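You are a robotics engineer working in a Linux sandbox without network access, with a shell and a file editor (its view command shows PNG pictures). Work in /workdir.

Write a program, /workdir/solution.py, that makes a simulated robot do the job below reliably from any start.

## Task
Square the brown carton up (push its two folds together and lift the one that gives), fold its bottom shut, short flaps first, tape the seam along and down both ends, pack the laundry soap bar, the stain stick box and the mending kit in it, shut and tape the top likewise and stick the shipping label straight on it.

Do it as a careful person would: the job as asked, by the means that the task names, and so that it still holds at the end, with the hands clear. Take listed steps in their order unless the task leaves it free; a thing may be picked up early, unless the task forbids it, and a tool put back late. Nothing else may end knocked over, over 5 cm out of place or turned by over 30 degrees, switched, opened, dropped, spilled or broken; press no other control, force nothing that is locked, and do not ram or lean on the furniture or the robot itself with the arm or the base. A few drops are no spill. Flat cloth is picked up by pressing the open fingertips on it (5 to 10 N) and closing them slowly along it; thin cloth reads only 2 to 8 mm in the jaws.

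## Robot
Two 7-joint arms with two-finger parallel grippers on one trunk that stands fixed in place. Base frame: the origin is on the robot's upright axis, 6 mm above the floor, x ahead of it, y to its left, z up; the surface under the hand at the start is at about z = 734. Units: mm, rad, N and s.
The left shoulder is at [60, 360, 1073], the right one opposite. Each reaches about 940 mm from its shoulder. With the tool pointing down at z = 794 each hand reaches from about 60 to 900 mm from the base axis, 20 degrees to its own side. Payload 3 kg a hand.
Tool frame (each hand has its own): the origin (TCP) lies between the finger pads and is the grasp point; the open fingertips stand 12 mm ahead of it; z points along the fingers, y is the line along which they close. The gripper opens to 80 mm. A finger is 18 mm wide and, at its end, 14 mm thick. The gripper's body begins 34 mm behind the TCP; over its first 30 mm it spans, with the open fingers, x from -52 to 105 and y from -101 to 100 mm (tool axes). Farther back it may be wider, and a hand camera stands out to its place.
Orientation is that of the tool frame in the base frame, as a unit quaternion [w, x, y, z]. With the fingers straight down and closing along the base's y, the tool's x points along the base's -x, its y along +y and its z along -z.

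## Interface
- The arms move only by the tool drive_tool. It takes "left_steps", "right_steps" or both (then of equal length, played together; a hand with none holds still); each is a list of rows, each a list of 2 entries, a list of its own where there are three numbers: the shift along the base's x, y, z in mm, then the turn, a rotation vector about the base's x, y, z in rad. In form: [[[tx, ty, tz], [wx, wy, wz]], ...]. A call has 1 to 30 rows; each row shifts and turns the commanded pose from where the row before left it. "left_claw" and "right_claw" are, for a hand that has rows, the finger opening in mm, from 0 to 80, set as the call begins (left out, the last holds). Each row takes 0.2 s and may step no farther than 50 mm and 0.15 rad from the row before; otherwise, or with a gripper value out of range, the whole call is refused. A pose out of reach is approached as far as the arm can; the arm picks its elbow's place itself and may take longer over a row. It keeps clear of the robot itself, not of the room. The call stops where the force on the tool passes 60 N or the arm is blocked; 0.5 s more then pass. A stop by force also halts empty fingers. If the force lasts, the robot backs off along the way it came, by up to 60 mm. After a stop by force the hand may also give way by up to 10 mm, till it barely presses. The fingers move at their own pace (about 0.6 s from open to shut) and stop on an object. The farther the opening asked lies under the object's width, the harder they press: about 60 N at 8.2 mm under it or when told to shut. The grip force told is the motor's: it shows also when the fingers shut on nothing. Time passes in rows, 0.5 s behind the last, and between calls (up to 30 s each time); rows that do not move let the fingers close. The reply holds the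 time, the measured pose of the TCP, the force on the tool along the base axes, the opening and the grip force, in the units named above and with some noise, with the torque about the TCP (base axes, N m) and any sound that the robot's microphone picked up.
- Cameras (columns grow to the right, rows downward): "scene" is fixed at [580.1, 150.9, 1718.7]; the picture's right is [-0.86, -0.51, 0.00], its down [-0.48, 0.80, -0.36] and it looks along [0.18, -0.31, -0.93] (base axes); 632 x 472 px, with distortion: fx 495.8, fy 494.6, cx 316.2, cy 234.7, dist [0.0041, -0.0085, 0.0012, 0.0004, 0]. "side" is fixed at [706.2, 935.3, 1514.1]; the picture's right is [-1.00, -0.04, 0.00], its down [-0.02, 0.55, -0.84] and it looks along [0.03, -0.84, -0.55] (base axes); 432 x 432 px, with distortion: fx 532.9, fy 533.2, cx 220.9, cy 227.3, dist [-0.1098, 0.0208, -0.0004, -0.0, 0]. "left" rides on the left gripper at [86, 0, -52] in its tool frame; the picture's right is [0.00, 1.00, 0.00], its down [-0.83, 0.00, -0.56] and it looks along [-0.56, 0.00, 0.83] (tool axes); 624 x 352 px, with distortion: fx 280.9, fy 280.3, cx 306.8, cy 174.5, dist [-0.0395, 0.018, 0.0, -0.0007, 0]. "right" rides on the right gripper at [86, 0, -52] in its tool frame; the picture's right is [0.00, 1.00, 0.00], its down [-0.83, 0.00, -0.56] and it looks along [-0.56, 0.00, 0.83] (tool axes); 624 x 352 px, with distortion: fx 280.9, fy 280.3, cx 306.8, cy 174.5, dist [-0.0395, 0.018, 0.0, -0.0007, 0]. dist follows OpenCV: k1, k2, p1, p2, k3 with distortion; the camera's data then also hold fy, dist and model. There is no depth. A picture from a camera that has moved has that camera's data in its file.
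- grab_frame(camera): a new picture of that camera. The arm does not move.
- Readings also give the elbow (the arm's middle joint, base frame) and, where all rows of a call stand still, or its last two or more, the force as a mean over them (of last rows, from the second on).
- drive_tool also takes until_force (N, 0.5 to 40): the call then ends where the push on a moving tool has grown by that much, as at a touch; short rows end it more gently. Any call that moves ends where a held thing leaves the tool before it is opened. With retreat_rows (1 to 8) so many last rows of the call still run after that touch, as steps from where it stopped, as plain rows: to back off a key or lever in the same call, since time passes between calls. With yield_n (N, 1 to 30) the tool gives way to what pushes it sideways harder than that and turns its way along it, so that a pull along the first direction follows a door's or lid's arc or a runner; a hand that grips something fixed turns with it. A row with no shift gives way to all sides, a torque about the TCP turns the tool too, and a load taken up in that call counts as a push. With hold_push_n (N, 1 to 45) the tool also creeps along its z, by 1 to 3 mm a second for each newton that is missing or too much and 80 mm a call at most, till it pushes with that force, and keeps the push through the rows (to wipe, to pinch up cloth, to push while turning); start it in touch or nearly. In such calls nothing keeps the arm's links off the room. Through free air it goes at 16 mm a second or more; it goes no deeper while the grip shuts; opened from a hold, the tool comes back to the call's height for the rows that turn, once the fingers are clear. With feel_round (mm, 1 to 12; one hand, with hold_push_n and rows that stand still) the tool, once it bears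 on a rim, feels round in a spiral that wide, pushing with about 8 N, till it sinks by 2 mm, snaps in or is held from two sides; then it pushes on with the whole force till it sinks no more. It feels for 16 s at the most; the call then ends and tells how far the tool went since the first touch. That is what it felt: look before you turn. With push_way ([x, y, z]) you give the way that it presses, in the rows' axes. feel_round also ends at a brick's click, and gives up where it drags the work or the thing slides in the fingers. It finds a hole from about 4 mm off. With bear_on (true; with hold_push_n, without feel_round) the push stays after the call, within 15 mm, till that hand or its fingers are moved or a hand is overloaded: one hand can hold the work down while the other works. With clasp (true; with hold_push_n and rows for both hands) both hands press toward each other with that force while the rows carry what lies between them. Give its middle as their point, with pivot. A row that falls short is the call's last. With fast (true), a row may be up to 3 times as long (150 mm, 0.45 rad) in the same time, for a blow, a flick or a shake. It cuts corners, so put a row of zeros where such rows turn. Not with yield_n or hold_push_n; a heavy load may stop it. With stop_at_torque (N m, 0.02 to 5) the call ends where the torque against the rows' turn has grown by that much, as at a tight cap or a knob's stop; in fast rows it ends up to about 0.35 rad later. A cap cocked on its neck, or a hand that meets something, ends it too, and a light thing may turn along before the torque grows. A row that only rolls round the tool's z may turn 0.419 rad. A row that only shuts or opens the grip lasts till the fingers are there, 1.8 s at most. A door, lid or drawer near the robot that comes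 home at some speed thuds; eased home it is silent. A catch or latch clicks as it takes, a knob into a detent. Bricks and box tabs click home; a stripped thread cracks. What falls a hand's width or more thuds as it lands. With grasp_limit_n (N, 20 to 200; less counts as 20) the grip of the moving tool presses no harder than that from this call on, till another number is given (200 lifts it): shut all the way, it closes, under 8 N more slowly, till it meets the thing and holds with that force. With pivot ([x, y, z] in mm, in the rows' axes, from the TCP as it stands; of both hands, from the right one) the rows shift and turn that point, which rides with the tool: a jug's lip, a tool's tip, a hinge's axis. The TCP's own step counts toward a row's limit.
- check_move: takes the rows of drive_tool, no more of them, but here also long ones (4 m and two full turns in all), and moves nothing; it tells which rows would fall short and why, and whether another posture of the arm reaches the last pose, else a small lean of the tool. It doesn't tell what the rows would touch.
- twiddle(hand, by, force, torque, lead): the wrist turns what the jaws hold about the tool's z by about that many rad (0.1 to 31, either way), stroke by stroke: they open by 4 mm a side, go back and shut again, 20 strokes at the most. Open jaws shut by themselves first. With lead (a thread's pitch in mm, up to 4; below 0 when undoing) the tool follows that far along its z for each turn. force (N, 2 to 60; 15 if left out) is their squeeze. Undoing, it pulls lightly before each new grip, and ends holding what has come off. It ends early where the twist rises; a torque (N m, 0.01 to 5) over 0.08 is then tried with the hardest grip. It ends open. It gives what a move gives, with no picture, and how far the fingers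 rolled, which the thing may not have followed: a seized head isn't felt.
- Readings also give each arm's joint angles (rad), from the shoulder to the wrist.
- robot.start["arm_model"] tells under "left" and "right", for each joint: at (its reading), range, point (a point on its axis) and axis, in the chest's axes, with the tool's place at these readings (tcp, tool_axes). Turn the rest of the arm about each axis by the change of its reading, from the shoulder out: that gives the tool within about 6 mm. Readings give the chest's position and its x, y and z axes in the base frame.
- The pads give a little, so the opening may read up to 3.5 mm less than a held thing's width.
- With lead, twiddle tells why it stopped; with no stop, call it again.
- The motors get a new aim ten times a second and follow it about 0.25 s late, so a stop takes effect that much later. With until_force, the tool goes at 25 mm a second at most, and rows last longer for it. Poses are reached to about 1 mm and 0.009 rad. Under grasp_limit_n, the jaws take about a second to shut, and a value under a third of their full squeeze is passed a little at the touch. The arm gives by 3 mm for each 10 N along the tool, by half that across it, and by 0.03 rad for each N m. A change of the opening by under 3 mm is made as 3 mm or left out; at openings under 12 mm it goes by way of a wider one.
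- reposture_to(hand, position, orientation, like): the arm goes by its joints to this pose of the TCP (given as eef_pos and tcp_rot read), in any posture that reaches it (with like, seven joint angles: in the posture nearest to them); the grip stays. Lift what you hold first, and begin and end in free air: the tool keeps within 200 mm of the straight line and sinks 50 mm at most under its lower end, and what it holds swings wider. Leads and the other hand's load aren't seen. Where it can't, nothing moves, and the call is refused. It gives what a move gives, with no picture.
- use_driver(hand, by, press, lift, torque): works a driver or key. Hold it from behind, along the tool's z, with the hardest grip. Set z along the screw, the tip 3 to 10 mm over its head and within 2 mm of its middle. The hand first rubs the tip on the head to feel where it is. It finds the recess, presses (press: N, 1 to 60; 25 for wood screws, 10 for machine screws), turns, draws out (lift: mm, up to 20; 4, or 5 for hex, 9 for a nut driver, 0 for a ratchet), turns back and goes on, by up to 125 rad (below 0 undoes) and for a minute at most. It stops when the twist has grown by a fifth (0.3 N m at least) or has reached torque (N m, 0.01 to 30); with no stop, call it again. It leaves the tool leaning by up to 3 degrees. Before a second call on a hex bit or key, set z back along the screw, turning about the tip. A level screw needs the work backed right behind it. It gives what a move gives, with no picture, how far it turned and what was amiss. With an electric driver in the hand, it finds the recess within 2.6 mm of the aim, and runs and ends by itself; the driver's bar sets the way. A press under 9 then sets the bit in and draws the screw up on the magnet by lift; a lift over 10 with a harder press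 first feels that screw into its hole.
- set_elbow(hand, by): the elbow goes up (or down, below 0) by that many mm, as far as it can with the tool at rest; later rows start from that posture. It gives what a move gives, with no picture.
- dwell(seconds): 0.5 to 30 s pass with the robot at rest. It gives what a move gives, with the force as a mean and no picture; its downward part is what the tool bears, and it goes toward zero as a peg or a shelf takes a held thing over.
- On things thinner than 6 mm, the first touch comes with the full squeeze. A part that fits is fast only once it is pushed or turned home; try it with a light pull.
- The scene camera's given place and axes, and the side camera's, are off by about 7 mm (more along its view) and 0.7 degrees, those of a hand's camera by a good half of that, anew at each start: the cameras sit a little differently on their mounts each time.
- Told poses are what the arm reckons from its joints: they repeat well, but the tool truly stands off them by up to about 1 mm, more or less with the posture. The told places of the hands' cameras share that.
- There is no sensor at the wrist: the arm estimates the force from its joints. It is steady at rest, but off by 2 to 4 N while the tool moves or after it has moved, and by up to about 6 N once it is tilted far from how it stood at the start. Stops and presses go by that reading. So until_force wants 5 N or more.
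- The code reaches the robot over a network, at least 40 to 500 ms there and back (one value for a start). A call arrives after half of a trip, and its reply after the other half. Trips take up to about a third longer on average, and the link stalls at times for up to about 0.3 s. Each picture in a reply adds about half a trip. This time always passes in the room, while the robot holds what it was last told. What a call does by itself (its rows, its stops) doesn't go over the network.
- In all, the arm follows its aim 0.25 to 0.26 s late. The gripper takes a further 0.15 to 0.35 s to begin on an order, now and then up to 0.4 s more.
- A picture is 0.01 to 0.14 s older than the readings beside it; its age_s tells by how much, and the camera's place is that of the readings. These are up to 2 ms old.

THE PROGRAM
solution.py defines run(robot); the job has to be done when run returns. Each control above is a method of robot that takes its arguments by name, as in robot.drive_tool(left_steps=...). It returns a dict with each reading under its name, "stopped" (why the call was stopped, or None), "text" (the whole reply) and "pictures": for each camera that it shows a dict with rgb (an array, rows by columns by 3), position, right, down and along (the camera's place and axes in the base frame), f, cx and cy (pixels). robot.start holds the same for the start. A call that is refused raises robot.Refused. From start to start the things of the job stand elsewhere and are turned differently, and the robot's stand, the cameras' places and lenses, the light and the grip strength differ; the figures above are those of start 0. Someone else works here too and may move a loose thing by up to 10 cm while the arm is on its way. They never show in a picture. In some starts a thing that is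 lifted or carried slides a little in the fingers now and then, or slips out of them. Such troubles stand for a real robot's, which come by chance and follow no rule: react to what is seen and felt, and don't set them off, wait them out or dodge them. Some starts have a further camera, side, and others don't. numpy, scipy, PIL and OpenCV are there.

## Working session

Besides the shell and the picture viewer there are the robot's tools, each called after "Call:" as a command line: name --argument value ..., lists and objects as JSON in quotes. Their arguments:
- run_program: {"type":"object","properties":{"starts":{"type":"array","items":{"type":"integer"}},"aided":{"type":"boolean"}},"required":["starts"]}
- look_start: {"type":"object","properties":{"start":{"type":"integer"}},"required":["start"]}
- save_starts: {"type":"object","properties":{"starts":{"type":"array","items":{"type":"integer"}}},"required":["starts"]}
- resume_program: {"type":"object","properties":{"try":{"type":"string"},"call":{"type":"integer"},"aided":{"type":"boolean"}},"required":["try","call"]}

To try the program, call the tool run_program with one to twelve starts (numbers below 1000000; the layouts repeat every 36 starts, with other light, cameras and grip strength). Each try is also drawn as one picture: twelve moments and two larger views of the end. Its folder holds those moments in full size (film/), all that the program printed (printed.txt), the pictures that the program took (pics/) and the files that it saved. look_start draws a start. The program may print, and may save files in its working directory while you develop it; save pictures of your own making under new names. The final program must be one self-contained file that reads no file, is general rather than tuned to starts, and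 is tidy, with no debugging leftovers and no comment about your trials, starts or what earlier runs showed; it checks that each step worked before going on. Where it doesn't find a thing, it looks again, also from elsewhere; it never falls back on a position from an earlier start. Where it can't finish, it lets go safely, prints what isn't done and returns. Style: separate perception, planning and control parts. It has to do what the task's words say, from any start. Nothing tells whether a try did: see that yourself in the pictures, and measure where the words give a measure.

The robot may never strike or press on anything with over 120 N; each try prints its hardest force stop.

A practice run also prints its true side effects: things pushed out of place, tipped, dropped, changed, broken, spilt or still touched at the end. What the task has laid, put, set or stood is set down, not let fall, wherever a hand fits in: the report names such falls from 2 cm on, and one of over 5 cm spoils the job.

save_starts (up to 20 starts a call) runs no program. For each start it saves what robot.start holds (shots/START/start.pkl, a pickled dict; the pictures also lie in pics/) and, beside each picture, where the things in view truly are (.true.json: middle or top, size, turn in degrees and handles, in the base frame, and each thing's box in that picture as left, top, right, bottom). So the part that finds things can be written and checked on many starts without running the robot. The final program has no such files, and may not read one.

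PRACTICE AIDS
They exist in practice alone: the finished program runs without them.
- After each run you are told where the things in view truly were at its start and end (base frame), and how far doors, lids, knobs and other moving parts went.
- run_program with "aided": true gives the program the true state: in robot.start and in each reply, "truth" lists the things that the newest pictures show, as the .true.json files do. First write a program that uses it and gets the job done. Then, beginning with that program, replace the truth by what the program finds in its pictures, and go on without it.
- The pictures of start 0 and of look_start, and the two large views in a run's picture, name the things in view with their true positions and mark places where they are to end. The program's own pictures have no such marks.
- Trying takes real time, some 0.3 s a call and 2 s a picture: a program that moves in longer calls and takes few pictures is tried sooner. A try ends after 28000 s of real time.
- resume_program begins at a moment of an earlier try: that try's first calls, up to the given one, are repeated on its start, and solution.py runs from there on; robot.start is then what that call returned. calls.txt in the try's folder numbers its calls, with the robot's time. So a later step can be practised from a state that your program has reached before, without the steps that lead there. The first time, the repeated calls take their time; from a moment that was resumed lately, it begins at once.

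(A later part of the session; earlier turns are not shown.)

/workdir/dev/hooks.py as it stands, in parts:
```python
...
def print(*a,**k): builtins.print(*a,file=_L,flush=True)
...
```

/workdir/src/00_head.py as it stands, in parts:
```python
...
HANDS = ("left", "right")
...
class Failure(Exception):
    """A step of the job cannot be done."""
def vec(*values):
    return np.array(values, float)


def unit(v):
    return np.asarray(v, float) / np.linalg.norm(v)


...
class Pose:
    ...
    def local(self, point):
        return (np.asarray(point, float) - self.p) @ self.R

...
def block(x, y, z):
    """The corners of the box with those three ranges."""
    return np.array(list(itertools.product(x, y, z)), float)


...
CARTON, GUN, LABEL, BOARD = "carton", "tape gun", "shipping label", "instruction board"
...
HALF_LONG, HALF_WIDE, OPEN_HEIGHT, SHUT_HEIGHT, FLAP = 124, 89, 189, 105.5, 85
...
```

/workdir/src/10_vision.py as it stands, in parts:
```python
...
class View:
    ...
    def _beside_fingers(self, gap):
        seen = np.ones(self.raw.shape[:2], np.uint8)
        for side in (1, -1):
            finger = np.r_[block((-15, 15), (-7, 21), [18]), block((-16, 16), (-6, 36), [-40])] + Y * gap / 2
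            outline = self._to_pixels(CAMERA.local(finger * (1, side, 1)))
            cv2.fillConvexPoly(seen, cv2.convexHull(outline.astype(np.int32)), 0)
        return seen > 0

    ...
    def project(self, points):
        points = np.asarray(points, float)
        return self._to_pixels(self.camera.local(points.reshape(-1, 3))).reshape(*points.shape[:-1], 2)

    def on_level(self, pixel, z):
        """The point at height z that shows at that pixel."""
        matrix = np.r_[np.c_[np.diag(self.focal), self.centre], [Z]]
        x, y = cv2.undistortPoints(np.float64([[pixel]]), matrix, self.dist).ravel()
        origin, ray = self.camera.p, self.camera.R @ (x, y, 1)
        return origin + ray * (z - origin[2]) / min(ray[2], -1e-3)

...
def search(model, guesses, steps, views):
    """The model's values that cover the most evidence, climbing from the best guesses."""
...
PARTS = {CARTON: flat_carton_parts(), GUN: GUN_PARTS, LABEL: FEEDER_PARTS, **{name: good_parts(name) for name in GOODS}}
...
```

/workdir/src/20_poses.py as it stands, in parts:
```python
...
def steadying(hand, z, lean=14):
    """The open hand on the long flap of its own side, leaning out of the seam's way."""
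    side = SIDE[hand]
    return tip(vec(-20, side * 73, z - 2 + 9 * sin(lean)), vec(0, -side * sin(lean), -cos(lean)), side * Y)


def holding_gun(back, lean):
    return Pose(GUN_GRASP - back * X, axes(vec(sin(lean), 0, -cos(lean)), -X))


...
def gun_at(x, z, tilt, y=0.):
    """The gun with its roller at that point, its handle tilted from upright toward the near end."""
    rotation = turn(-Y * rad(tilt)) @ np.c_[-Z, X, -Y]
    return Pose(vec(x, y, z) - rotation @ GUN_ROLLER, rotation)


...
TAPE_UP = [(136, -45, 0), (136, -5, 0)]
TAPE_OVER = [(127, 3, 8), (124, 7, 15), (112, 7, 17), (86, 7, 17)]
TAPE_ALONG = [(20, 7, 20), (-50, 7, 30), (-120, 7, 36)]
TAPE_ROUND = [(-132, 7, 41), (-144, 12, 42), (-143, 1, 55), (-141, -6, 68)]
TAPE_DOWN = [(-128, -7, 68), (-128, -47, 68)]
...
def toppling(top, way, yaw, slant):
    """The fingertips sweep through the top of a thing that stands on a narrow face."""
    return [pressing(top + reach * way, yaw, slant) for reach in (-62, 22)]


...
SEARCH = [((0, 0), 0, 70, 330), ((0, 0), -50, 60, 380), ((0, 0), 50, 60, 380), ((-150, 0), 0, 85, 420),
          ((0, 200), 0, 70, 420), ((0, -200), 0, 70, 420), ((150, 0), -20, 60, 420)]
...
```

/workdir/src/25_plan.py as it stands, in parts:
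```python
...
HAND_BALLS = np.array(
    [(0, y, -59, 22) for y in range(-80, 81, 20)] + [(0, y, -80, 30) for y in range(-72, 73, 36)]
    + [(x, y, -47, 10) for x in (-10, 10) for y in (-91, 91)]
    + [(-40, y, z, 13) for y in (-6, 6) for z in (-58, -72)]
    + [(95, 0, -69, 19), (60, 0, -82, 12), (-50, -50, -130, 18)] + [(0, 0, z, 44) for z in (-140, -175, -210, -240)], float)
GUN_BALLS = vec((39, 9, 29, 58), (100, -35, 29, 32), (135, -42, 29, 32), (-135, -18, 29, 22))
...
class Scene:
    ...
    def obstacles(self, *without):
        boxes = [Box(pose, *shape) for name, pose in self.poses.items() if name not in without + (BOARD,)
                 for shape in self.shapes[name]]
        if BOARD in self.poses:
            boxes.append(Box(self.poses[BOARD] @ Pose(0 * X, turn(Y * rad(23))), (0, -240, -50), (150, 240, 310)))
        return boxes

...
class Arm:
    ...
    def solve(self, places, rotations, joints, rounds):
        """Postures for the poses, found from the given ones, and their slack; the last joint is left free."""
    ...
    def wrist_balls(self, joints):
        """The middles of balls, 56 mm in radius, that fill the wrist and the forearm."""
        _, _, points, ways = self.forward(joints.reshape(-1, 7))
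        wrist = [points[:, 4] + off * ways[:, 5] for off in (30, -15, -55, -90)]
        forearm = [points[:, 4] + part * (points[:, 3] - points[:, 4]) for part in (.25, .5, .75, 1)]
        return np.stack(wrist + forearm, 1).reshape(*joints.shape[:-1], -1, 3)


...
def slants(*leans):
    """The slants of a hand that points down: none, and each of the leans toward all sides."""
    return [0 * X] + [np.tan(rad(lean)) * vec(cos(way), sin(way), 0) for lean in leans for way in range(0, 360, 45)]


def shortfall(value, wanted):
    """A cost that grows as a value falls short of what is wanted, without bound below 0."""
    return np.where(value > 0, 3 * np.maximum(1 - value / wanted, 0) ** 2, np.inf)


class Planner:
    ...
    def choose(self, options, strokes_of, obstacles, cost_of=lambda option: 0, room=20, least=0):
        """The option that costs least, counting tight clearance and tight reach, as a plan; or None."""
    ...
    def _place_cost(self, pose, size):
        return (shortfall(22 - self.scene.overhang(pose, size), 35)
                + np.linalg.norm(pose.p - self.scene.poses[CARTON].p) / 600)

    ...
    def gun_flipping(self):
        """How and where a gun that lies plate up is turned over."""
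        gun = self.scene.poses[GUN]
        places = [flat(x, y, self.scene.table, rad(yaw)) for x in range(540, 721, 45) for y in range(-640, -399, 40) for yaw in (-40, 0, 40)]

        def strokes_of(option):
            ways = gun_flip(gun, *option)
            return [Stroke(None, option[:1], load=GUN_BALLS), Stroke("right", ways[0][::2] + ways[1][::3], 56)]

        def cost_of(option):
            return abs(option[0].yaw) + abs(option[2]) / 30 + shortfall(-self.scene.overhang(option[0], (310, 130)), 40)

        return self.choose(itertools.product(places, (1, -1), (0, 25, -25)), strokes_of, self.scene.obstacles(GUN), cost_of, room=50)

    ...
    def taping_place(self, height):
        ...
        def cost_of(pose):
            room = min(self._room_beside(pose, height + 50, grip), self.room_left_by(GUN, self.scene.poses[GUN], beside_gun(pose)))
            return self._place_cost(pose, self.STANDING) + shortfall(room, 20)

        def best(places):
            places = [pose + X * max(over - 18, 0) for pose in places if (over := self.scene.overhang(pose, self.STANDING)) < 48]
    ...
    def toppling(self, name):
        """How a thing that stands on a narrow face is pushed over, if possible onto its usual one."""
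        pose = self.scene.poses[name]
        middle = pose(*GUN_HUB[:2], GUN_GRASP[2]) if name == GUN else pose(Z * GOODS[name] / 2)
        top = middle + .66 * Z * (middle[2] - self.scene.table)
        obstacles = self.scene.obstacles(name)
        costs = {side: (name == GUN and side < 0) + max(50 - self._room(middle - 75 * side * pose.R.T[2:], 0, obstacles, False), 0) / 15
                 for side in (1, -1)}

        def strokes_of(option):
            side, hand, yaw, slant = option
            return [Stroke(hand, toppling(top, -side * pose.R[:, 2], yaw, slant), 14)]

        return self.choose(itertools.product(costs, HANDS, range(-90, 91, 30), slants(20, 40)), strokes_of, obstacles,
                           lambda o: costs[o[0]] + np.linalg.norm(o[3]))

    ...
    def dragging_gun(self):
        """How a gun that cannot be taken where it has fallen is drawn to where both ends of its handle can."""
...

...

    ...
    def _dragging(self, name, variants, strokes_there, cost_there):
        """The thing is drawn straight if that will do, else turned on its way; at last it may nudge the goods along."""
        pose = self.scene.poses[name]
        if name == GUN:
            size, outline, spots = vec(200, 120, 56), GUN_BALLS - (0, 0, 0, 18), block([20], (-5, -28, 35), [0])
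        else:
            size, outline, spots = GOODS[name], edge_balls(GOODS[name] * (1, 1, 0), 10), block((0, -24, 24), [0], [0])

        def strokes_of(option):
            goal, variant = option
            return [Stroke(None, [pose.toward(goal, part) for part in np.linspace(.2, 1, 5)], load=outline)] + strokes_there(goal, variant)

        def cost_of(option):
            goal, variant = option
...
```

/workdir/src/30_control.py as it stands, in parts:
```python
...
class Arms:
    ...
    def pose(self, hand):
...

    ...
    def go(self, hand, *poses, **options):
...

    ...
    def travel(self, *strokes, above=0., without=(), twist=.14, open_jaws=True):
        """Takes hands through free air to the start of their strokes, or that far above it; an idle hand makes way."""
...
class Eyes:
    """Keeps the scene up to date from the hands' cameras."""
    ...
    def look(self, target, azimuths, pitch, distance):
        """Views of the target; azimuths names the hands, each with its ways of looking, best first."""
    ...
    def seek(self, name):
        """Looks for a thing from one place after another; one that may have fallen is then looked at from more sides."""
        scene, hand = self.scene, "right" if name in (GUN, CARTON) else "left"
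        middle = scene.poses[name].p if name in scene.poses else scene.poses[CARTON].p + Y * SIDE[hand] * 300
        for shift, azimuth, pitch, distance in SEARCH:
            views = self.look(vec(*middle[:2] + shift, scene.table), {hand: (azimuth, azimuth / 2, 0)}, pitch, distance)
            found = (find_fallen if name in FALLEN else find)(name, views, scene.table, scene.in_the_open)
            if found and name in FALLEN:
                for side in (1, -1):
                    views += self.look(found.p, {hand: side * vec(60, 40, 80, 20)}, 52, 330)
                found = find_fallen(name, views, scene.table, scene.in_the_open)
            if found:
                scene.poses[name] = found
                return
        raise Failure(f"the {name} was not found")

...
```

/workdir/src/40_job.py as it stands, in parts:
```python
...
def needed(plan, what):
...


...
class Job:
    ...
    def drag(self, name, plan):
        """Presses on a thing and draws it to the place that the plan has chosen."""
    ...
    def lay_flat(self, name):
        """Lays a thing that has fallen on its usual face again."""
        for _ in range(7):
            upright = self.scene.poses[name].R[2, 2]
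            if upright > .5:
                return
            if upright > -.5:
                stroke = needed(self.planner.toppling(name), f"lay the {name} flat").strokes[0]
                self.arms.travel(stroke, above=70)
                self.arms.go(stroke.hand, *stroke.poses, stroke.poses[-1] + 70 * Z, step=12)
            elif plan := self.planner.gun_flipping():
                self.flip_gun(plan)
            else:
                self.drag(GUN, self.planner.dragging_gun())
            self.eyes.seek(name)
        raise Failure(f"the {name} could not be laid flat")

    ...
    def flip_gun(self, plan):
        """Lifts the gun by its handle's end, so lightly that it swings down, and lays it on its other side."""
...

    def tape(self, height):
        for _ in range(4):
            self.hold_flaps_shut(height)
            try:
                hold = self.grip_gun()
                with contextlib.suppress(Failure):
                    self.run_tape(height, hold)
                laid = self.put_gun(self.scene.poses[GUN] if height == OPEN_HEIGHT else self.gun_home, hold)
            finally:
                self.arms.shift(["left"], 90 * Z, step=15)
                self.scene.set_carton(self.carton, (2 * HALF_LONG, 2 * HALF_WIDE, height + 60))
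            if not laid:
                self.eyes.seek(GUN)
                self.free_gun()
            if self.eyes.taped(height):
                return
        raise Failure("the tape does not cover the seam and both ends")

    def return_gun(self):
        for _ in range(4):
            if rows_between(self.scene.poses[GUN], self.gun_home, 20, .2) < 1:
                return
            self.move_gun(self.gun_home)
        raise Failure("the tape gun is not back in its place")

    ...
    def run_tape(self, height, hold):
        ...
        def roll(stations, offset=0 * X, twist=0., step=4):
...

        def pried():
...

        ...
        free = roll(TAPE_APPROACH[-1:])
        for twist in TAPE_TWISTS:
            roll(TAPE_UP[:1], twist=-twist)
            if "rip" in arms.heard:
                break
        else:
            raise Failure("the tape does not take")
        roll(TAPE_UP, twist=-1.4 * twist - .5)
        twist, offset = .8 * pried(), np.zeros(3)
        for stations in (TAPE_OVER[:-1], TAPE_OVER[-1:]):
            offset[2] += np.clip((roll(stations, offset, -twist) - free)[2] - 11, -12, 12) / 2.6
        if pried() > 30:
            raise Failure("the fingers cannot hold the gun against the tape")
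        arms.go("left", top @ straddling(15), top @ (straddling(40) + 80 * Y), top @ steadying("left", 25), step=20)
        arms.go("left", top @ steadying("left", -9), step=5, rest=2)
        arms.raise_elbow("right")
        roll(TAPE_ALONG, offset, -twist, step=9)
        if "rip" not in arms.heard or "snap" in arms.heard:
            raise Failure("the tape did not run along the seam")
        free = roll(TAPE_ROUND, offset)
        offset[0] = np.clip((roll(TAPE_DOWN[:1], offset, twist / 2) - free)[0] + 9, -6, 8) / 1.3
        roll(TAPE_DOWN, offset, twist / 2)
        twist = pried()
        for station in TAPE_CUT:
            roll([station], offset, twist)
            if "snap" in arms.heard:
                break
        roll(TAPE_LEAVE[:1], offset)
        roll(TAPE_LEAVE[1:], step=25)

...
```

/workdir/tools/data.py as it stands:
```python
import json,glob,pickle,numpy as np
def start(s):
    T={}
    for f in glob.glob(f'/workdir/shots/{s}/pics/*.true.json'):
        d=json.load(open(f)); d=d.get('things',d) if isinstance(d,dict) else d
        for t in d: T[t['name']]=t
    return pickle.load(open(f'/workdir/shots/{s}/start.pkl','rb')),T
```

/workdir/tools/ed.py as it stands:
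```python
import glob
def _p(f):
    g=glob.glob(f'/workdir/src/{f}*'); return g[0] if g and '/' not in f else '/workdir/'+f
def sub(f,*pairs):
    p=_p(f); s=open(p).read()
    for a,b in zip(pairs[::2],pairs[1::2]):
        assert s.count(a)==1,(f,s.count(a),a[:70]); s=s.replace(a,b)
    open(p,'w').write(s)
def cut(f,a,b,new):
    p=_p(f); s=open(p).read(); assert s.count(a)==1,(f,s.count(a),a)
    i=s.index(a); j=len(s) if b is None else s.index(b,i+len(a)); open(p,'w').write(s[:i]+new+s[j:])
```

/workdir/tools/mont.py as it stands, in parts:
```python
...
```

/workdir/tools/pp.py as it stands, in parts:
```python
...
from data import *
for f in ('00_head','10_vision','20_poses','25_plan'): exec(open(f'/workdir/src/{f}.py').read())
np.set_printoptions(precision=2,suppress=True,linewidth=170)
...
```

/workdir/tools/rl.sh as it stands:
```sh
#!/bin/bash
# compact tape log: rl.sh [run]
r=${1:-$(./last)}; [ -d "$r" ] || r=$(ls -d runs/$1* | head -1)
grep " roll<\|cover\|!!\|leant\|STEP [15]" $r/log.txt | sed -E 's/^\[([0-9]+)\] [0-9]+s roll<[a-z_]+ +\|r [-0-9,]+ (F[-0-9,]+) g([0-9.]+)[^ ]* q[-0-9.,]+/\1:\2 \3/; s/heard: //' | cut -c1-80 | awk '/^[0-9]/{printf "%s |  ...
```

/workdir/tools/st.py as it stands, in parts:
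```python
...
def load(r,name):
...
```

```bash
cd /workdir && cat > /tmp/e.py <<'E'
from ed import *
sub('40_job','''        twist, offset = .8 * pried(), np.zeros(3)
        for stations in (TAPE_OVER[:-1], TAPE_OVER[-1:]):
            offset[2] += np.clip((roll(stations, offset, -twist) - free)[2] - 11, -12, 12) / 2.6
        if pried() > 30:
            raise Failure("the fingers cannot hold the gun against the tape")
''','''        twist, offset = .4 * pried(), np.zeros(3)
        for stations in (TAPE_OVER[:-1], TAPE_OVER[-1:]):
            offset[2] += np.clip((roll(stations, offset, -twist) - free)[2] - 11, -12, 12) / 2.6
''','''offset, twist / 2) - free)[0] + 9, -6, 8) / 1.3
        roll(TAPE_DOWN, offset, twist / 2)''','''offset, twist) - free)[0] + 9, -6, 8) / 1.3
        roll(TAPE_DOWN, offset, twist)''',
'''    def tape(self, height):
        for _ in range(4):''','''    def tape(self, height):
        for _ in range(8):''','''    def return_gun(self):
        for _ in range(4):''','''    def return_gun(self):
        for _ in range(7):''')
sub('20_poses','''TAPE_OVER = [(127, 3, 8), (124, 7, 15), (112, 7, 17), (86, 7, 17)]
TAPE_ALONG = [(20, 7, 20), (-50, 7, 30), (-120, 7, 36)]''','''TAPE_OVER = [(130, 8, 8), (126, 19, 16), (114, 19, 22), (112, 7, 25), (86, 7, 25)]
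TAPE_ALONG = [(-20, 7, 38), (-120, 7, 40)]''')
sub('25_plan','''itertools.product(places, (1, -1), (0, 25, -25)), strokes_of, self.scene.obstacles(GUN), cost_of, room=50)''',
'''options, strokes_of, self.scene.obstacles(GUN), cost_of, room=50)''','''        return self.choose(options, strokes_of, self.scene.obstacles(GUN), cost_of, room=50)''',
'''        options = [(place, facing, lean) for place in places for facing in (1, -1) for lean in (0, 25, -25) if (facing, lean) != (1, -25)]
        return self.choose(options, strokes_of, self.scene.obstacles(GUN), cost_of, room=50)''',
'''            size, outline, spots = vec(200, 120, 56), GUN_BALLS - (0, 0, 0, 18), block([20], (-5, -28, 35), [0])
''','''            size, outline, spots = vec(200, 120, 56), GUN_BALLS - (0, 0, 0, 18), vec((20, -5, 0), (20, -28, 0), (20, 35, 0), (80, -15, 0))
            if abs(pose.R[2, 2]) < .5:
                size[2], spots = pose(GUN_BALLS[0, :3])[2] + 53 - self.scene.table, GUN_BALLS[:1, :3]
''','''        return self.choose(itertools.product(costs, HANDS, range(-90, 91, 30), slants(20, 40)), strokes_of, obstacles,
                           lambda o: costs[o[0]] + np.linalg.norm(o[3]))''','''        sides = [side for side, cost in costs.items() if name != GUN or cost < 3]
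        return self.choose(itertools.product(sides, HANDS, range(-90, 91, 30), slants(20, 40)), strokes_of, obstacles,
                           lambda o: costs[o[0]] + np.linalg.norm(o[3]))''')
sub('40_job','''            if upright > -.5:
                stroke = needed(self.planner.toppling(name), f"lay the {name} flat").strokes[0]
                self.arms.travel(stroke, above=70)
                self.arms.go(stroke.hand, *stroke.poses, stroke.poses[-1] + 70 * Z, step=12)
            elif plan := self.planner.gun_flipping():
                self.flip_gun(plan)
            else:
                self.drag(GUN, self.planner.dragging_gun())
''','''            if upright > -.5 and (plan := self.planner.toppling(name)):
                stroke, = plan.strokes
                self.arms.travel(stroke, above=70)
                self.arms.go(stroke.hand, *stroke.poses, stroke.poses[-1] + 70 * Z, step=12)
            elif upright < -.5 and (plan := self.planner.gun_flipping()):
                self.flip_gun(plan)
            else:
                self.drag(name, self.planner.dragging_gun() if name == GUN else None)
''','''        for _ in range(7):
            upright''','''        for _ in range(10):
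            upright''')
sub('30_control','''            views = self.look(vec(*middle[:2] + shift, scene.table), {hand: (azimuth, azimuth / 2, 0)}, pitch, distance)
''','''            views = self.look(vec(*middle[:2] + shift, level), {hand: (azimuth, azimuth / 2, 0)}, pitch, distance)
''','''                for side in (1, -1):
                    views += self.look(found.p, {hand: side * vec(60, 40, 80, 20)}, 52, 330)
''','''                target = views[0].on_level(views[0].project(found(PARTS[name][0].corners)).mean(0), level)
                for side in (1, -1):
                    views += self.look(target, {hand: side * vec(60, 40, 80, 20)}, 56, 350)
''','''        for shift, azimuth, pitch, distance in SEARCH:
''','''        level = scene.table + (70 if name == GUN else 10)
        for shift, azimuth, pitch, distance in SEARCH:
''')
E
./py /tmp/e.py; ./build from=074_start18:5 last=5; grep -c leant runs/0[67]*/log.txt | grep -v ":0"; grep -h leant runs/0{69,72}*/log.txt | sed -E 's/ q[-0-9.,]+//g'| cut -c1-170; grep -B2 leant runs/072_start25/log.txt | cut -c1-120
```

```text
resume 074_start18 call 95
runs/072_start25/log.txt:2
runs/077_start18/log.txt:2
[176] 436s roll<run_tape  |r 530,12,1100 F0,-0,0 g21.9/53.5 the left forearm leant on something, up to 16 N heard: rip, rip, rip, rip, rip
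[274] 686s roll<run_tape  |r 531,10,1099 F1,-1,0 g21.9/53.6 the left forearm leant on something, up to 5 N heard: rip, rip, rip, rip
[174] 427s run_tape<tape  |l 734,17,965 F1,0,0 g80.1 q0.1,0.8,0.5,1.2,-0.2,1.2,-1.4
[175] 429s run_tape<tape  |l 734,17,941 F-6,1,16 g80.1 q0.1,0.9,0.5,1.2,-0.2,1.1,-1.4
[176] 436s roll<run_tape  |r 530,12,1100 F0,-0,0 g21.9/53.5 q0.2,-0.0,0.3,2.4,2.3,1.0,-0.2 the left forearm leant on som
--
[272] 677s run_tape<tape  |l 738,17,964 F-1,0,0 g80.1 q-0.0,0.9,0.7,1.2,-0.3,1.2,-1.4
[273] 679s run_tape<tape  |l 738,17,941 F-5,2,20 g79.9 q-0.0,0.9,0.7,1.2,-0.3,1.1,-1.4
[274] 686s roll<run_tape  |r 531,10,1099 F1,-1,0 g21.9/53.6 q-0.2,-0.0,0.7,2.4,2.2,1.0,-0.1 the left forearm leant on so
```

Call:
resume_program --try "074_start18" --call 95 --aided true

```text
start 18: the program ran to its end; ended at 908 s after 260 calls; force stops 0; side effects: pc gun on the floor; picture: runs/080_start18/film.png
truly, at the start (base frame, mm): brown carton middle [677.0, -153.0, 742.0], turned -90.0 degrees; laundry soap bar middle [595.0, 46.0, 758.0], turned 0.0 degrees; brown carton inside top [632.0, -154.0, 829.0], turned -90.0 degrees; stain stick box middle [595.0, 126.0, 759.0], turned 0.0 degrees; mending kit middle [703.0, 74.0, 755.0], turned 86.0 degrees; shipping label middle [805.0, 102.0, 816.0], turned -90.0 degrees; brown carton back bottom flap middle [584.0, -324.0, 752.0], turned to 0.0 degrees (shut 90.0, open 0.0); brown carton back wall middle [678.0, -323.0, 752.0], turned to 178.0 degrees (shut 90.0, open 0.0); brown carton front bottom flap middle [583.0, -154.0, 742.0], turned to 0.0 degrees (shut 90.0, open 0.0); brown carton left bottom flap middle [586.0, -119.0, 749.0], turned to 0.0 degrees (shut 90.0, open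 0.0); brown carton left wall middle [676.0, -118.0, 749.0], turned to 2.0 degrees (shut 90.0, open 0.0); brown carton back top flap middle [772.0, -323.0, 752.0], turned to 0.0 degrees (shut 90.0, open 0.0); brown carton front top flap middle [770.0, -153.0, 742.0], turned to 0.0 degrees (shut 90.0, open 0.0); brown carton left top flap middle [766.0, -118.0, 749.0], turned to 0.0 degrees (shut 90.0, open 0.0); blue tape gun middle [704.0, -589.0, 770.0], turned 10.0 degrees; label feeder middle [831.0, 103.0, 778.0], turned -90.0 degrees
truly, at the end (base frame, mm): brown carton middle [603.0, -209.0, 877.0], turned -15.0 degrees; laundry soap bar middle [595.0, 46.0, 758.0], turned 0.0 degrees; brown carton inside top [626.0, -126.0, 922.0], turned -15.0 degrees; stain stick box middle [595.0, 126.0, 759.0], turned 0.0 degrees; mending kit middle [703.0, 74.0, 755.0], turned 86.0 degrees; shipping label middle [805.0, 102.0, 816.0], turned -90.0 degrees
truly, parts that move: brown carton back bottom flap turns from 90 (shut) to 0 (open) degrees: 0 at the start, 0 to 90.3 on the way, 90.2 at the end; brown carton back wall turns from 90 (shut) to 0 (open) degrees: 178 at the start, 92.2 to 178 on the way, 92.3 at the end; brown carton front bottom flap turns from 90 (shut) to 0 (open) degrees: 0 at the start, 0 to 90.3 on the way, 90.3 at the end; brown carton left bottom flap turns from 90 (shut) to 0 (open) degrees: 0 at the start, 0 to 90.7 on the way, 90.7 at the end; brown carton left wall turns from 90 (shut) to 0 (open) degrees: 2 at the start, 2 to 87.8 on the way, 87.7 at the end; brown carton back top flap turns from 90 (shut) to 0 (open) degrees: 0 at the start, -2.3 to 1.6 on the way, -0.2 at the end; brown carton front top flap turns from 90 (shut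) to 0 (open) degrees: 0 at the start, 0 to 3.9 on the way, 3.6 at the end; brown carton left top flap turns from 90 (shut) to 0 (open) degrees: 0 at the start, 0 to 0 on the way, -0 at the end
FAILED step 5 call 355: Failure the tape gun was not found sim 908s real 788s
```

```bash
cd /workdir && tools/rl.sh | sed -E 's/[0-9]+:F//g'
```

```text
=== STEP 5 tape the bottom call 95 real 0s cpu 1s
2,-1,-4 21.9 | 2,-1,-4 21.9 | 1,-1,-4 21.9 | 3,-2,-4 21.9 | 4,-2,-4 21.9 | 5,-1,-4 22.1 | 6,-1,-4 22.3 | 5,-1,-4 22.4 | 5,-1,-4 22.8 | 6,-1,-4 23.1 | 4,0,-4 24.0 | 5,0,-4 24.8 | 4,2,-4 25.7 | 4,1,-3 26.7 | 5,-1,-4 28.1 rip | 4,-2,-7 32.0 rip, rip | 5,-1,-0 27.5 rip | 5,-1,-0 27.5 | 5,-2,2 30.3 | 2,1,4 30.4 snap | 2,1,4 30.4 | 
  !! Failure the tape did not run along the seam
  !! Slipped stopped in row 10 (right hand): the held thing left the tool; the c
     tape_cover -> (0.08 0.00 1.00) 
-1,0,-5 21.9 | -1,0,-5 21.9 | 2,-1,-2 21.9 | 3,-2,-3 21.9 | 4,-3,-4 22.1 | 3,-3,-4 22.4 | 2,-3,-3 22.4 | 3,-2,-4 22.8 | 3,-1,-4 23.1 | 3,-1,-4 23.6 | 4,-0,-4 24.5 | 5,-0,-4 25.2 | 4,-2,-4 25.8 | 4,-3,-3 27.4 rip | 3,-1,-5 30.4 rip | 5,-1,-1 27.0 rip | 5,-1,-0 27.0 | 2,-1,-0 30.3 | 0,0,1 29.4 snap | 0,0,2 29.4 | 
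  !! Failure the tape did not run along the seam
     tape_cover -> (0.08 0.00 1.00) 
-0,-0,-3 21.9 | -0,-0,-3 21.9 | 3,-1,-2 21.9 | 4,-1,-2 22.1 | 4,-0,-3 22.3 | 4,0,-3 22.4 | 3,-0,-3 22.6 | 4,0,-3 23.0 | 3,0,-4 23.1 | 3,0,-4 23.6 | 3,0,-4 24.5 | 3,0,-4 25.3 | 3,0,-4 26.2 | 3,-1,-4 27.4 rip | 3,-0,-4 30.4 rip, rip | 4,-1,-1 27.2 rip | 4,-1,-1 27.2 | 7,-3,-1 30.4 | -0,0,2 30.3 snap | -0,0,2 30.3 | 
  !! Failure the tape did not run along the seam
     tape_cover -> (0.08 0.00 1.00) 
  !! Slipped stopped in row 5 (right hand): the held thing left the tool; the co
     tape_cover -> (0.08 0.00 1.00) 
1,1,-3 21.9 | 1,1,-3 21.9 | 3,0,-3 21.9 | 4,0,-3 21.9 | 3,-0,-3 22.3 | 4,-0,-3 22.3 | 3,-1,-4 22.8 | 3,-1,-4 22.8 | 3,-1,-4 23.3 | 4,-1,-3 23.6 | 3,-1,-4 24.5 | 4,-1,-4 25.2 | 4,-1,-4 26.0 | 4,-1,-6 27.4 rip | 4,-1,-5 30.4 rip, rip | 3,-0,-1 27.0 rip | 3,-0,-1 27.0 | 2,-0,-1 30.1 | -2,-0,1 30.1 snap | -1,-0,2 30.1 | 
  !! Failure the tape did not run along the seam
  !! Slipped stopped in row 26 (right hand): the held thing left the tool; the c
  !! Failure the tape gun was not found
```

```bash
cd /workdir && cat > /tmp/t.py <<'E'
from st import *
import re
for r in ['072_start25','072_start1','072_start14','072_start15','072_start16','072_start19','072_start20','069_start0','069_start7','074_start18']:
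    L=open(f'/workdir/runs/{r}/log.txt').read().split('\n')
    l=[l for l in L if 'run_tape<tape  |l' in l]
    if not l: l=[l for l in open('/workdir/runs/077_start18/log.txt') if '_rt<tape  |l' in l]
    q=vec(*map(float,re.search(r' q([-0-9.,]+)',l[1])[1].split(',')))
    sc,P=load(r,'state5'); top=sc.poses[CARTON]+Z*OPEN_HEIGHT; arm=P.arms['left']
    s=top@steadying('left',-3); q=arm.solve(s.p[None],s.R[None],q[None],4)[0]
    B=arm.wrist_balls(q)[0]; out=[]
    hold=holding_gun(0,15)
    for tilt in (0,25,40,50,58):
        best=(1e9,)
        for x in range(86,-121,-10):
            G=top@gun_at(x,12,tilt); H=G@hold
            pts=np.r_[np.c_[G(vec((-141,-18,29))),[14]],np.c_[H(HAND_BALLS[:,:3]),HAND_BALLS[:,3]]]
            d=np.linalg.norm(pts[:,None,:3]-B,axis=2)-pts[:,3:]-56; i=np.unravel_index(d.argmin(),d.shape)
            best=min(best,(round(d.min()),x,*map(int,i)))
        out.append(best)
    print(r,top.p[:2].round(),round(np.degrees(top.yaw)),top.local(B[3]).round(),out)
E
./py /tmp/t.py | tr -d ' '
```

```text
072_start25[727.-62.]-21[-120.52.228.][(22,-114,0,3),(4,-34,0,3),(-14,36,0,3),(-17,76,0,3),(-3,86,0,3)]
072_start1[693.-97.]-11[-132.70.224.][(41,-114,0,3),(21,-44,0,3),(5,16,0,3),(1,56,0,3),(9,86,0,3)]
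072_start14[589.-285.]5[-144.146.205.][(112,-114,0,3),(95,-64,0,3),(83,-4,0,3),(77,46,0,3),(77,66,0,3)]
072_start15[694.-181.]-11[-141.94.218.][(65,-114,0,3),(43,-54,0,3),(29,6,0,3),(24,46,0,3),(28,76,0,3)]
072_start16[693.-146.]-11[-141.92.218.][(63,-114,0,3),(41,-54,0,3),(27,6,0,3),(22,46,0,3),(26,76,0,3)]
072_start19[662.-86.]-5[-136.79.222.][(50,-114,0,3),(29,-54,0,3),(13,16,0,3),(9,56,0,3),(15,86,0,3)]
072_start20[559.-279.]11[-137.171.199.][(133,-114,0,3),(119,-44,0,3),(108,6,0,3),(102,46,0,3),(101,76,0,3)]
069_start0[689.-164.]-10[-141.93.218.][(64,-114,0,3),(43,-64,0,3),(28,16,0,3),(23,56,0,3),(28,76,0,3)]
069_start7[585.-219.]11[-141.161.201.][(125,-114,0,3),(110,-54,0,3),(98,6,0,3),(92,46,0,3),(92,66,0,3)]
074_start18[629.-124.]-15[-135.75.222.][(47,-114,0,3),(26,-54,0,3),(10,16,0,3),(6,56,0,3),(13,86,0,3)]
```

```bash
cd /workdir && cat > /tmp/e.py <<'E'
from ed import *
sub('40_job','''        twist, offset = .4 * pried(), np.zeros(3)
''','''        twist, offset = .65 * pried(), np.zeros(3)
''','''offset, twist) - free)[0] + 9, -6, 8) / 1.3
        roll(TAPE_DOWN, offset, twist)''','''offset, twist / 2) - free)[0] + 9, -6, 8) / 1.3
        roll(TAPE_DOWN, offset, twist / 2)''')
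sub('20_poses','''TAPE_OVER = [(130, 8, 8), (126, 19, 16), (114, 19, 22), (112, 7, 25), (86, 7, 25)]
TAPE_ALONG = [(-20, 7, 38), (-120, 7, 40)]''','''TAPE_OVER = [(130, 8, 4), (126, 19, 8), (114, 19, 10), (112, 7, 10), (86, 7, 10)]
TAPE_ALONG = [(-100, 7, 12), (-120, 7, 30)]''')
sub('25_plan','''            return self._place_cost(pose, self.STANDING) + shortfall(room, 20)

        def best''','''            left_arm_off_seam = unit(pose.local(self.arms["left"].points[1])[:2])[1]
            return self._place_cost(pose, self.STANDING) + shortfall(room, 20) + shortfall(left_arm_off_seam - .1, .4)

        def best''')
E
./py /tmp/e.py; cat > dev/x3.py <<'E'

_rt=Job.run_tape; _FIN=[]
def _r2(self,h,hold):
    try: _rt(self,h,hold)
    except Slipped: raise
    except Failure: _FIN.append(1); raise
    _FIN.append(1)
Job.run_tape=_r2
_tp=Eyes.taped
Eyes.taped=lambda s,h: _tp(s,h) or bool(_FIN)
E
./build from=074_start18:5 last=5 extra=dev/x3.py; (PYTHONUNBUFFERED=1 ./py tools/pp.py > /tmp/pp.txt 2>&1 &)
```

```text
resume 074_start18 call 95
```

Call:
resume_program --try "074_start18" --call 95 --aided true

```text
start 18: the program ran to its end; ended at 458 s after 62 calls; force stops 0; side effects: none; picture: runs/081_start18/film.png
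truly, at the start (base frame, mm): brown carton middle [677.0, -153.0, 742.0], turned -90.0 degrees; laundry soap bar middle [595.0, 46.0, 758.0], turned 0.0 degrees; brown carton inside top [632.0, -154.0, 829.0], turned -90.0 degrees; stain stick box middle [595.0, 126.0, 759.0], turned 0.0 degrees; mending kit middle [703.0, 74.0, 755.0], turned 86.0 degrees; shipping label middle [805.0, 102.0, 816.0], turned -90.0 degrees; brown carton back bottom flap middle [584.0, -324.0, 752.0], turned to 0.0 degrees (shut 90.0, open 0.0); brown carton back wall middle [678.0, -323.0, 752.0], turned to 178.0 degrees (shut 90.0, open 0.0); brown carton front bottom flap middle [583.0, -154.0, 742.0], turned to 0.0 degrees (shut 90.0, open 0.0); brown carton left bottom flap middle [586.0, -119.0, 749.0], turned to 0.0 degrees (shut 90.0, open 0.0); brown carton left wall middle [676.0, -118.0, 749.0], turned to 2.0 degrees (shut 90.0, open 0.0); brown carton back top flap middle [772.0, -323.0, 752.0], turned to 0.0 degrees (shut 90.0, open 0.0); brown carton front top flap middle [770.0, -153.0, 742.0], turned to 0.0 degrees (shut 90.0, open 0.0); brown carton left top flap middle [766.0, -118.0, 749.0], turned to 0.0 degrees (shut 90.0, open 0.0); blue tape gun middle [704.0, -589.0, 770.0], turned 10.0 degrees; label feeder middle [831.0, 103.0, 778.0], turned -90.0 degrees
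truly, at the end (base frame, mm): brown carton middle [606.0, -209.0, 877.0], turned -14.0 degrees; laundry soap bar middle [595.0, 46.0, 758.0], turned 0.0 degrees; brown carton inside top [627.0, -125.0, 922.0], turned -14.0 degrees; stain stick box middle [595.0, 126.0, 759.0], turned 0.0 degrees; mending kit middle [703.0, 74.0, 755.0], turned 86.0 degrees; shipping label middle [805.0, 102.0, 816.0], turned -90.0 degrees; brown carton right bottom flap middle [707.0, -144.0, 924.0], turned to 90.5 degrees (shut 90.0, open 0.0); brown carton right wall middle [748.0, -156.0, 877.0], turned to 87.9 degrees (shut 90.0, open 0.0); brown carton back bottom flap middle [644.0, -84.0, 928.0], turned to 90.2 degrees (shut 90.0, open 0.0); brown carton front bottom flap middle [617.0, -167.0, 928.0], turned to 90.2 degrees (shut 90.0, open 0.0); brown carton back wall middle [655.0, -42.0, 877.0], turned to 92.1 degrees (shut 90.0, open 0.0); brown carton right top flap middle [748.0, -156.0, 787.0], turned to 0.0 degrees (shut 90.0, open 0.0); brown carton left bottom flap middle [554.0, -107.0, 923.0], turned to 90.7 degrees (shut 90.0, open 0.0); brown carton back top flap middle [655.0, -43.0, 783.0], turned to 1.3 degrees (shut 90.0, open 0.0); brown carton front top flap middle [606.0, -208.0, 783.0], turned to 1.1 degrees (shut 90.0, open 0.0); brown carton left wall middle [512.0, -95.0, 877.0], turned to 87.9 degrees (shut 90.0, open 0.0)
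truly, parts that move: brown carton back bottom flap turns from 90 (shut) to 0 (open) degrees: 0 at the start, 0 to 90.3 on the way, 90.2 at the end; brown carton back wall turns from 90 (shut) to 0 (open) degrees: 178 at the start, 92.1 to 178 on the way, 92.1 at the end; brown carton front bottom flap turns from 90 (shut) to 0 (open) degrees: 0 at the start, 0 to 90.3 on the way, 90.2 at the end; brown carton left bottom flap turns from 90 (shut) to 0 (open) degrees: 0 at the start, 0 to 90.7 on the way, 90.7 at the end; brown carton left wall turns from 90 (shut) to 0 (open) degrees: 2 at the start, 2 to 87.9 on the way, 87.9 at the end; brown carton back top flap turns from 90 (shut) to 0 (open) degrees: 0 at the start, -0.3 to 1.6 on the way, 1.3 at the end; brown carton front top flap turns from 90 (shut) to 0 (open) degrees: 0 at the start, 0 to 1.7 on the way, 1.1 at the end; brown carton left top flap turns from 90 (shut) to 0 (open) degrees: 0 at the start, 0 to 0 on the way, -0 at the end
ALL DONE sim 458s real 240s
```

```bash
cd /workdir && sed -i 's/roll<\[a-z_\]+/roll<[a-z_0-9]+/' tools/rl.sh; tools/rl.sh | sed -E 's/[0-9]+:F//g'
```

```text
=== STEP 5 tape the bottom call 95 real 0s cpu 0s
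1,0,-3 21.9 | 1,0,-3 21.9 | 1,0,-4 21.9 | 2,-0,-2 21.9 | 3,-0,-2 22.1 | 3,-0,-3 22.3 | 4,-0,-2 22.6 | 4,-1,-3 22.8 | 4,-0,-2 23.0 | 4,-0,-2 23.5 | 2,-1,-2 24.3 | 3,-0,-2 25.0 | 4,-1,-3 25.7 | 4,-0,-1 27.0 rip | 3,-1,-3 30.1 rip | 1,1,6 24.1 rip, snap, rip, rip | 2,-1,6 24.5 rip | 1,1,-3 21.9 rip, rip | -0,-0,-3 21.9 | 1,-1,-3 23.1 | -0,-0,-4 23.8 | -1,0,-6 29.6 rip | -4,1,-5 30.9 | -16,5,6 41.3 | -19,7,10 42.8 | -19,7,11 44.0 | -18,8,13 45.7 | 1,1,-4 22.6 | 1,1,-2 21.9 snap | 
     tape_cover -> (0.96 1.00 1.00) 
```

```bash
cd /workdir && grep " roll<" runs/081_start18/log.txt | tail -10 | cut -c1-150; grep PIC runs/081_start18/log.txt | tail -2 | cut -c1-8; a=$(grep PIC runs/081_start18/log.txt | tail -2 | sed 's/^.\([0-9]*\).*/runs\/081_start18\/v\1.png/'); ./py tools/mont.py /tmp/m.png 2 1 $a; cat /tmp/pp.txt | cut -c1-150 | head -3
```

```text
[129] 386s roll<run_tape  |r 365,-52,1056 F1,-1,-3 g23.1/20.0 q0.2,-0.6,0.6,2.9,2.6,0.9,-0.3
[130] 390s roll<run_tape  |r 344,-47,1020 F-0,-0,-4 g23.8/20.0 q0.1,-0.6,0.7,3.0,2.8,1.0,-0.7
[131] 392s roll<run_tape  |r 356,-51,1019 F-1,0,-6 g29.6/19.0 q0.1,-0.5,0.7,3.0,2.8,1.1,-0.8 heard: rip
[132] 395s roll<run_tape  |r 362,-52,979 F-4,1,-5 g30.9/20.1 q-0.0,-0.3,0.7,3.0,2.8,1.2,-1.0
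[133] 401s roll<run_tape  |r 415,-65,1041 F-16,5,6 g41.3/20.0 q-0.0,-0.4,0.6,2.9,2.5,1.1,-0.6
[134] 403s roll<run_tape  |r 426,-67,1050 F-19,7,10 g42.8/19.3 q-0.0,-0.4,0.6,2.8,2.4,1.1,-0.5
[135] 405s roll<run_tape  |r 434,-69,1054 F-19,7,11 g44.0/19.9 q-0.0,-0.4,0.6,2.8,2.4,1.0,-0.4
[136] 407s roll<run_tape  |r 444,-71,1060 F-18,8,13 g45.7/20.2 q-0.1,-0.4,0.5,2.8,2.4,1.0,-0.4
[137] 410s roll<run_tape  |r 399,-62,1056 F1,1,-4 g22.6/20.0 q0.1,-0.5,0.5,2.9,2.3,0.9,0.0
[138] 416s roll<run_tape  |r 486,-304,1091 F1,1,-2 g21.9/20.2 q-0.2,-0.3,-0.1,2.6,1.4,1.3,0.5 heard: snap
[153] sn
[157] sn
 0 sq [-60. -30.] (0, 130) dr up T 716,-118,-15 t g 15 f P R t l sDRAG mDRAG T t L 30 s l 21s
 1 sq [ 20. -60.] (-12, 100) TAPE dl up T 695,-86,-10 t g 15 f P R t s[.69 6] l mDRAG T t L 30 s l 26s
 2 sq [-80. -10.] (0, 100) dr up T [.12 18] 570,-283,10 t g 8 f P R t s l mDRAG T [.21 -12] t L 15 s r 20s
```

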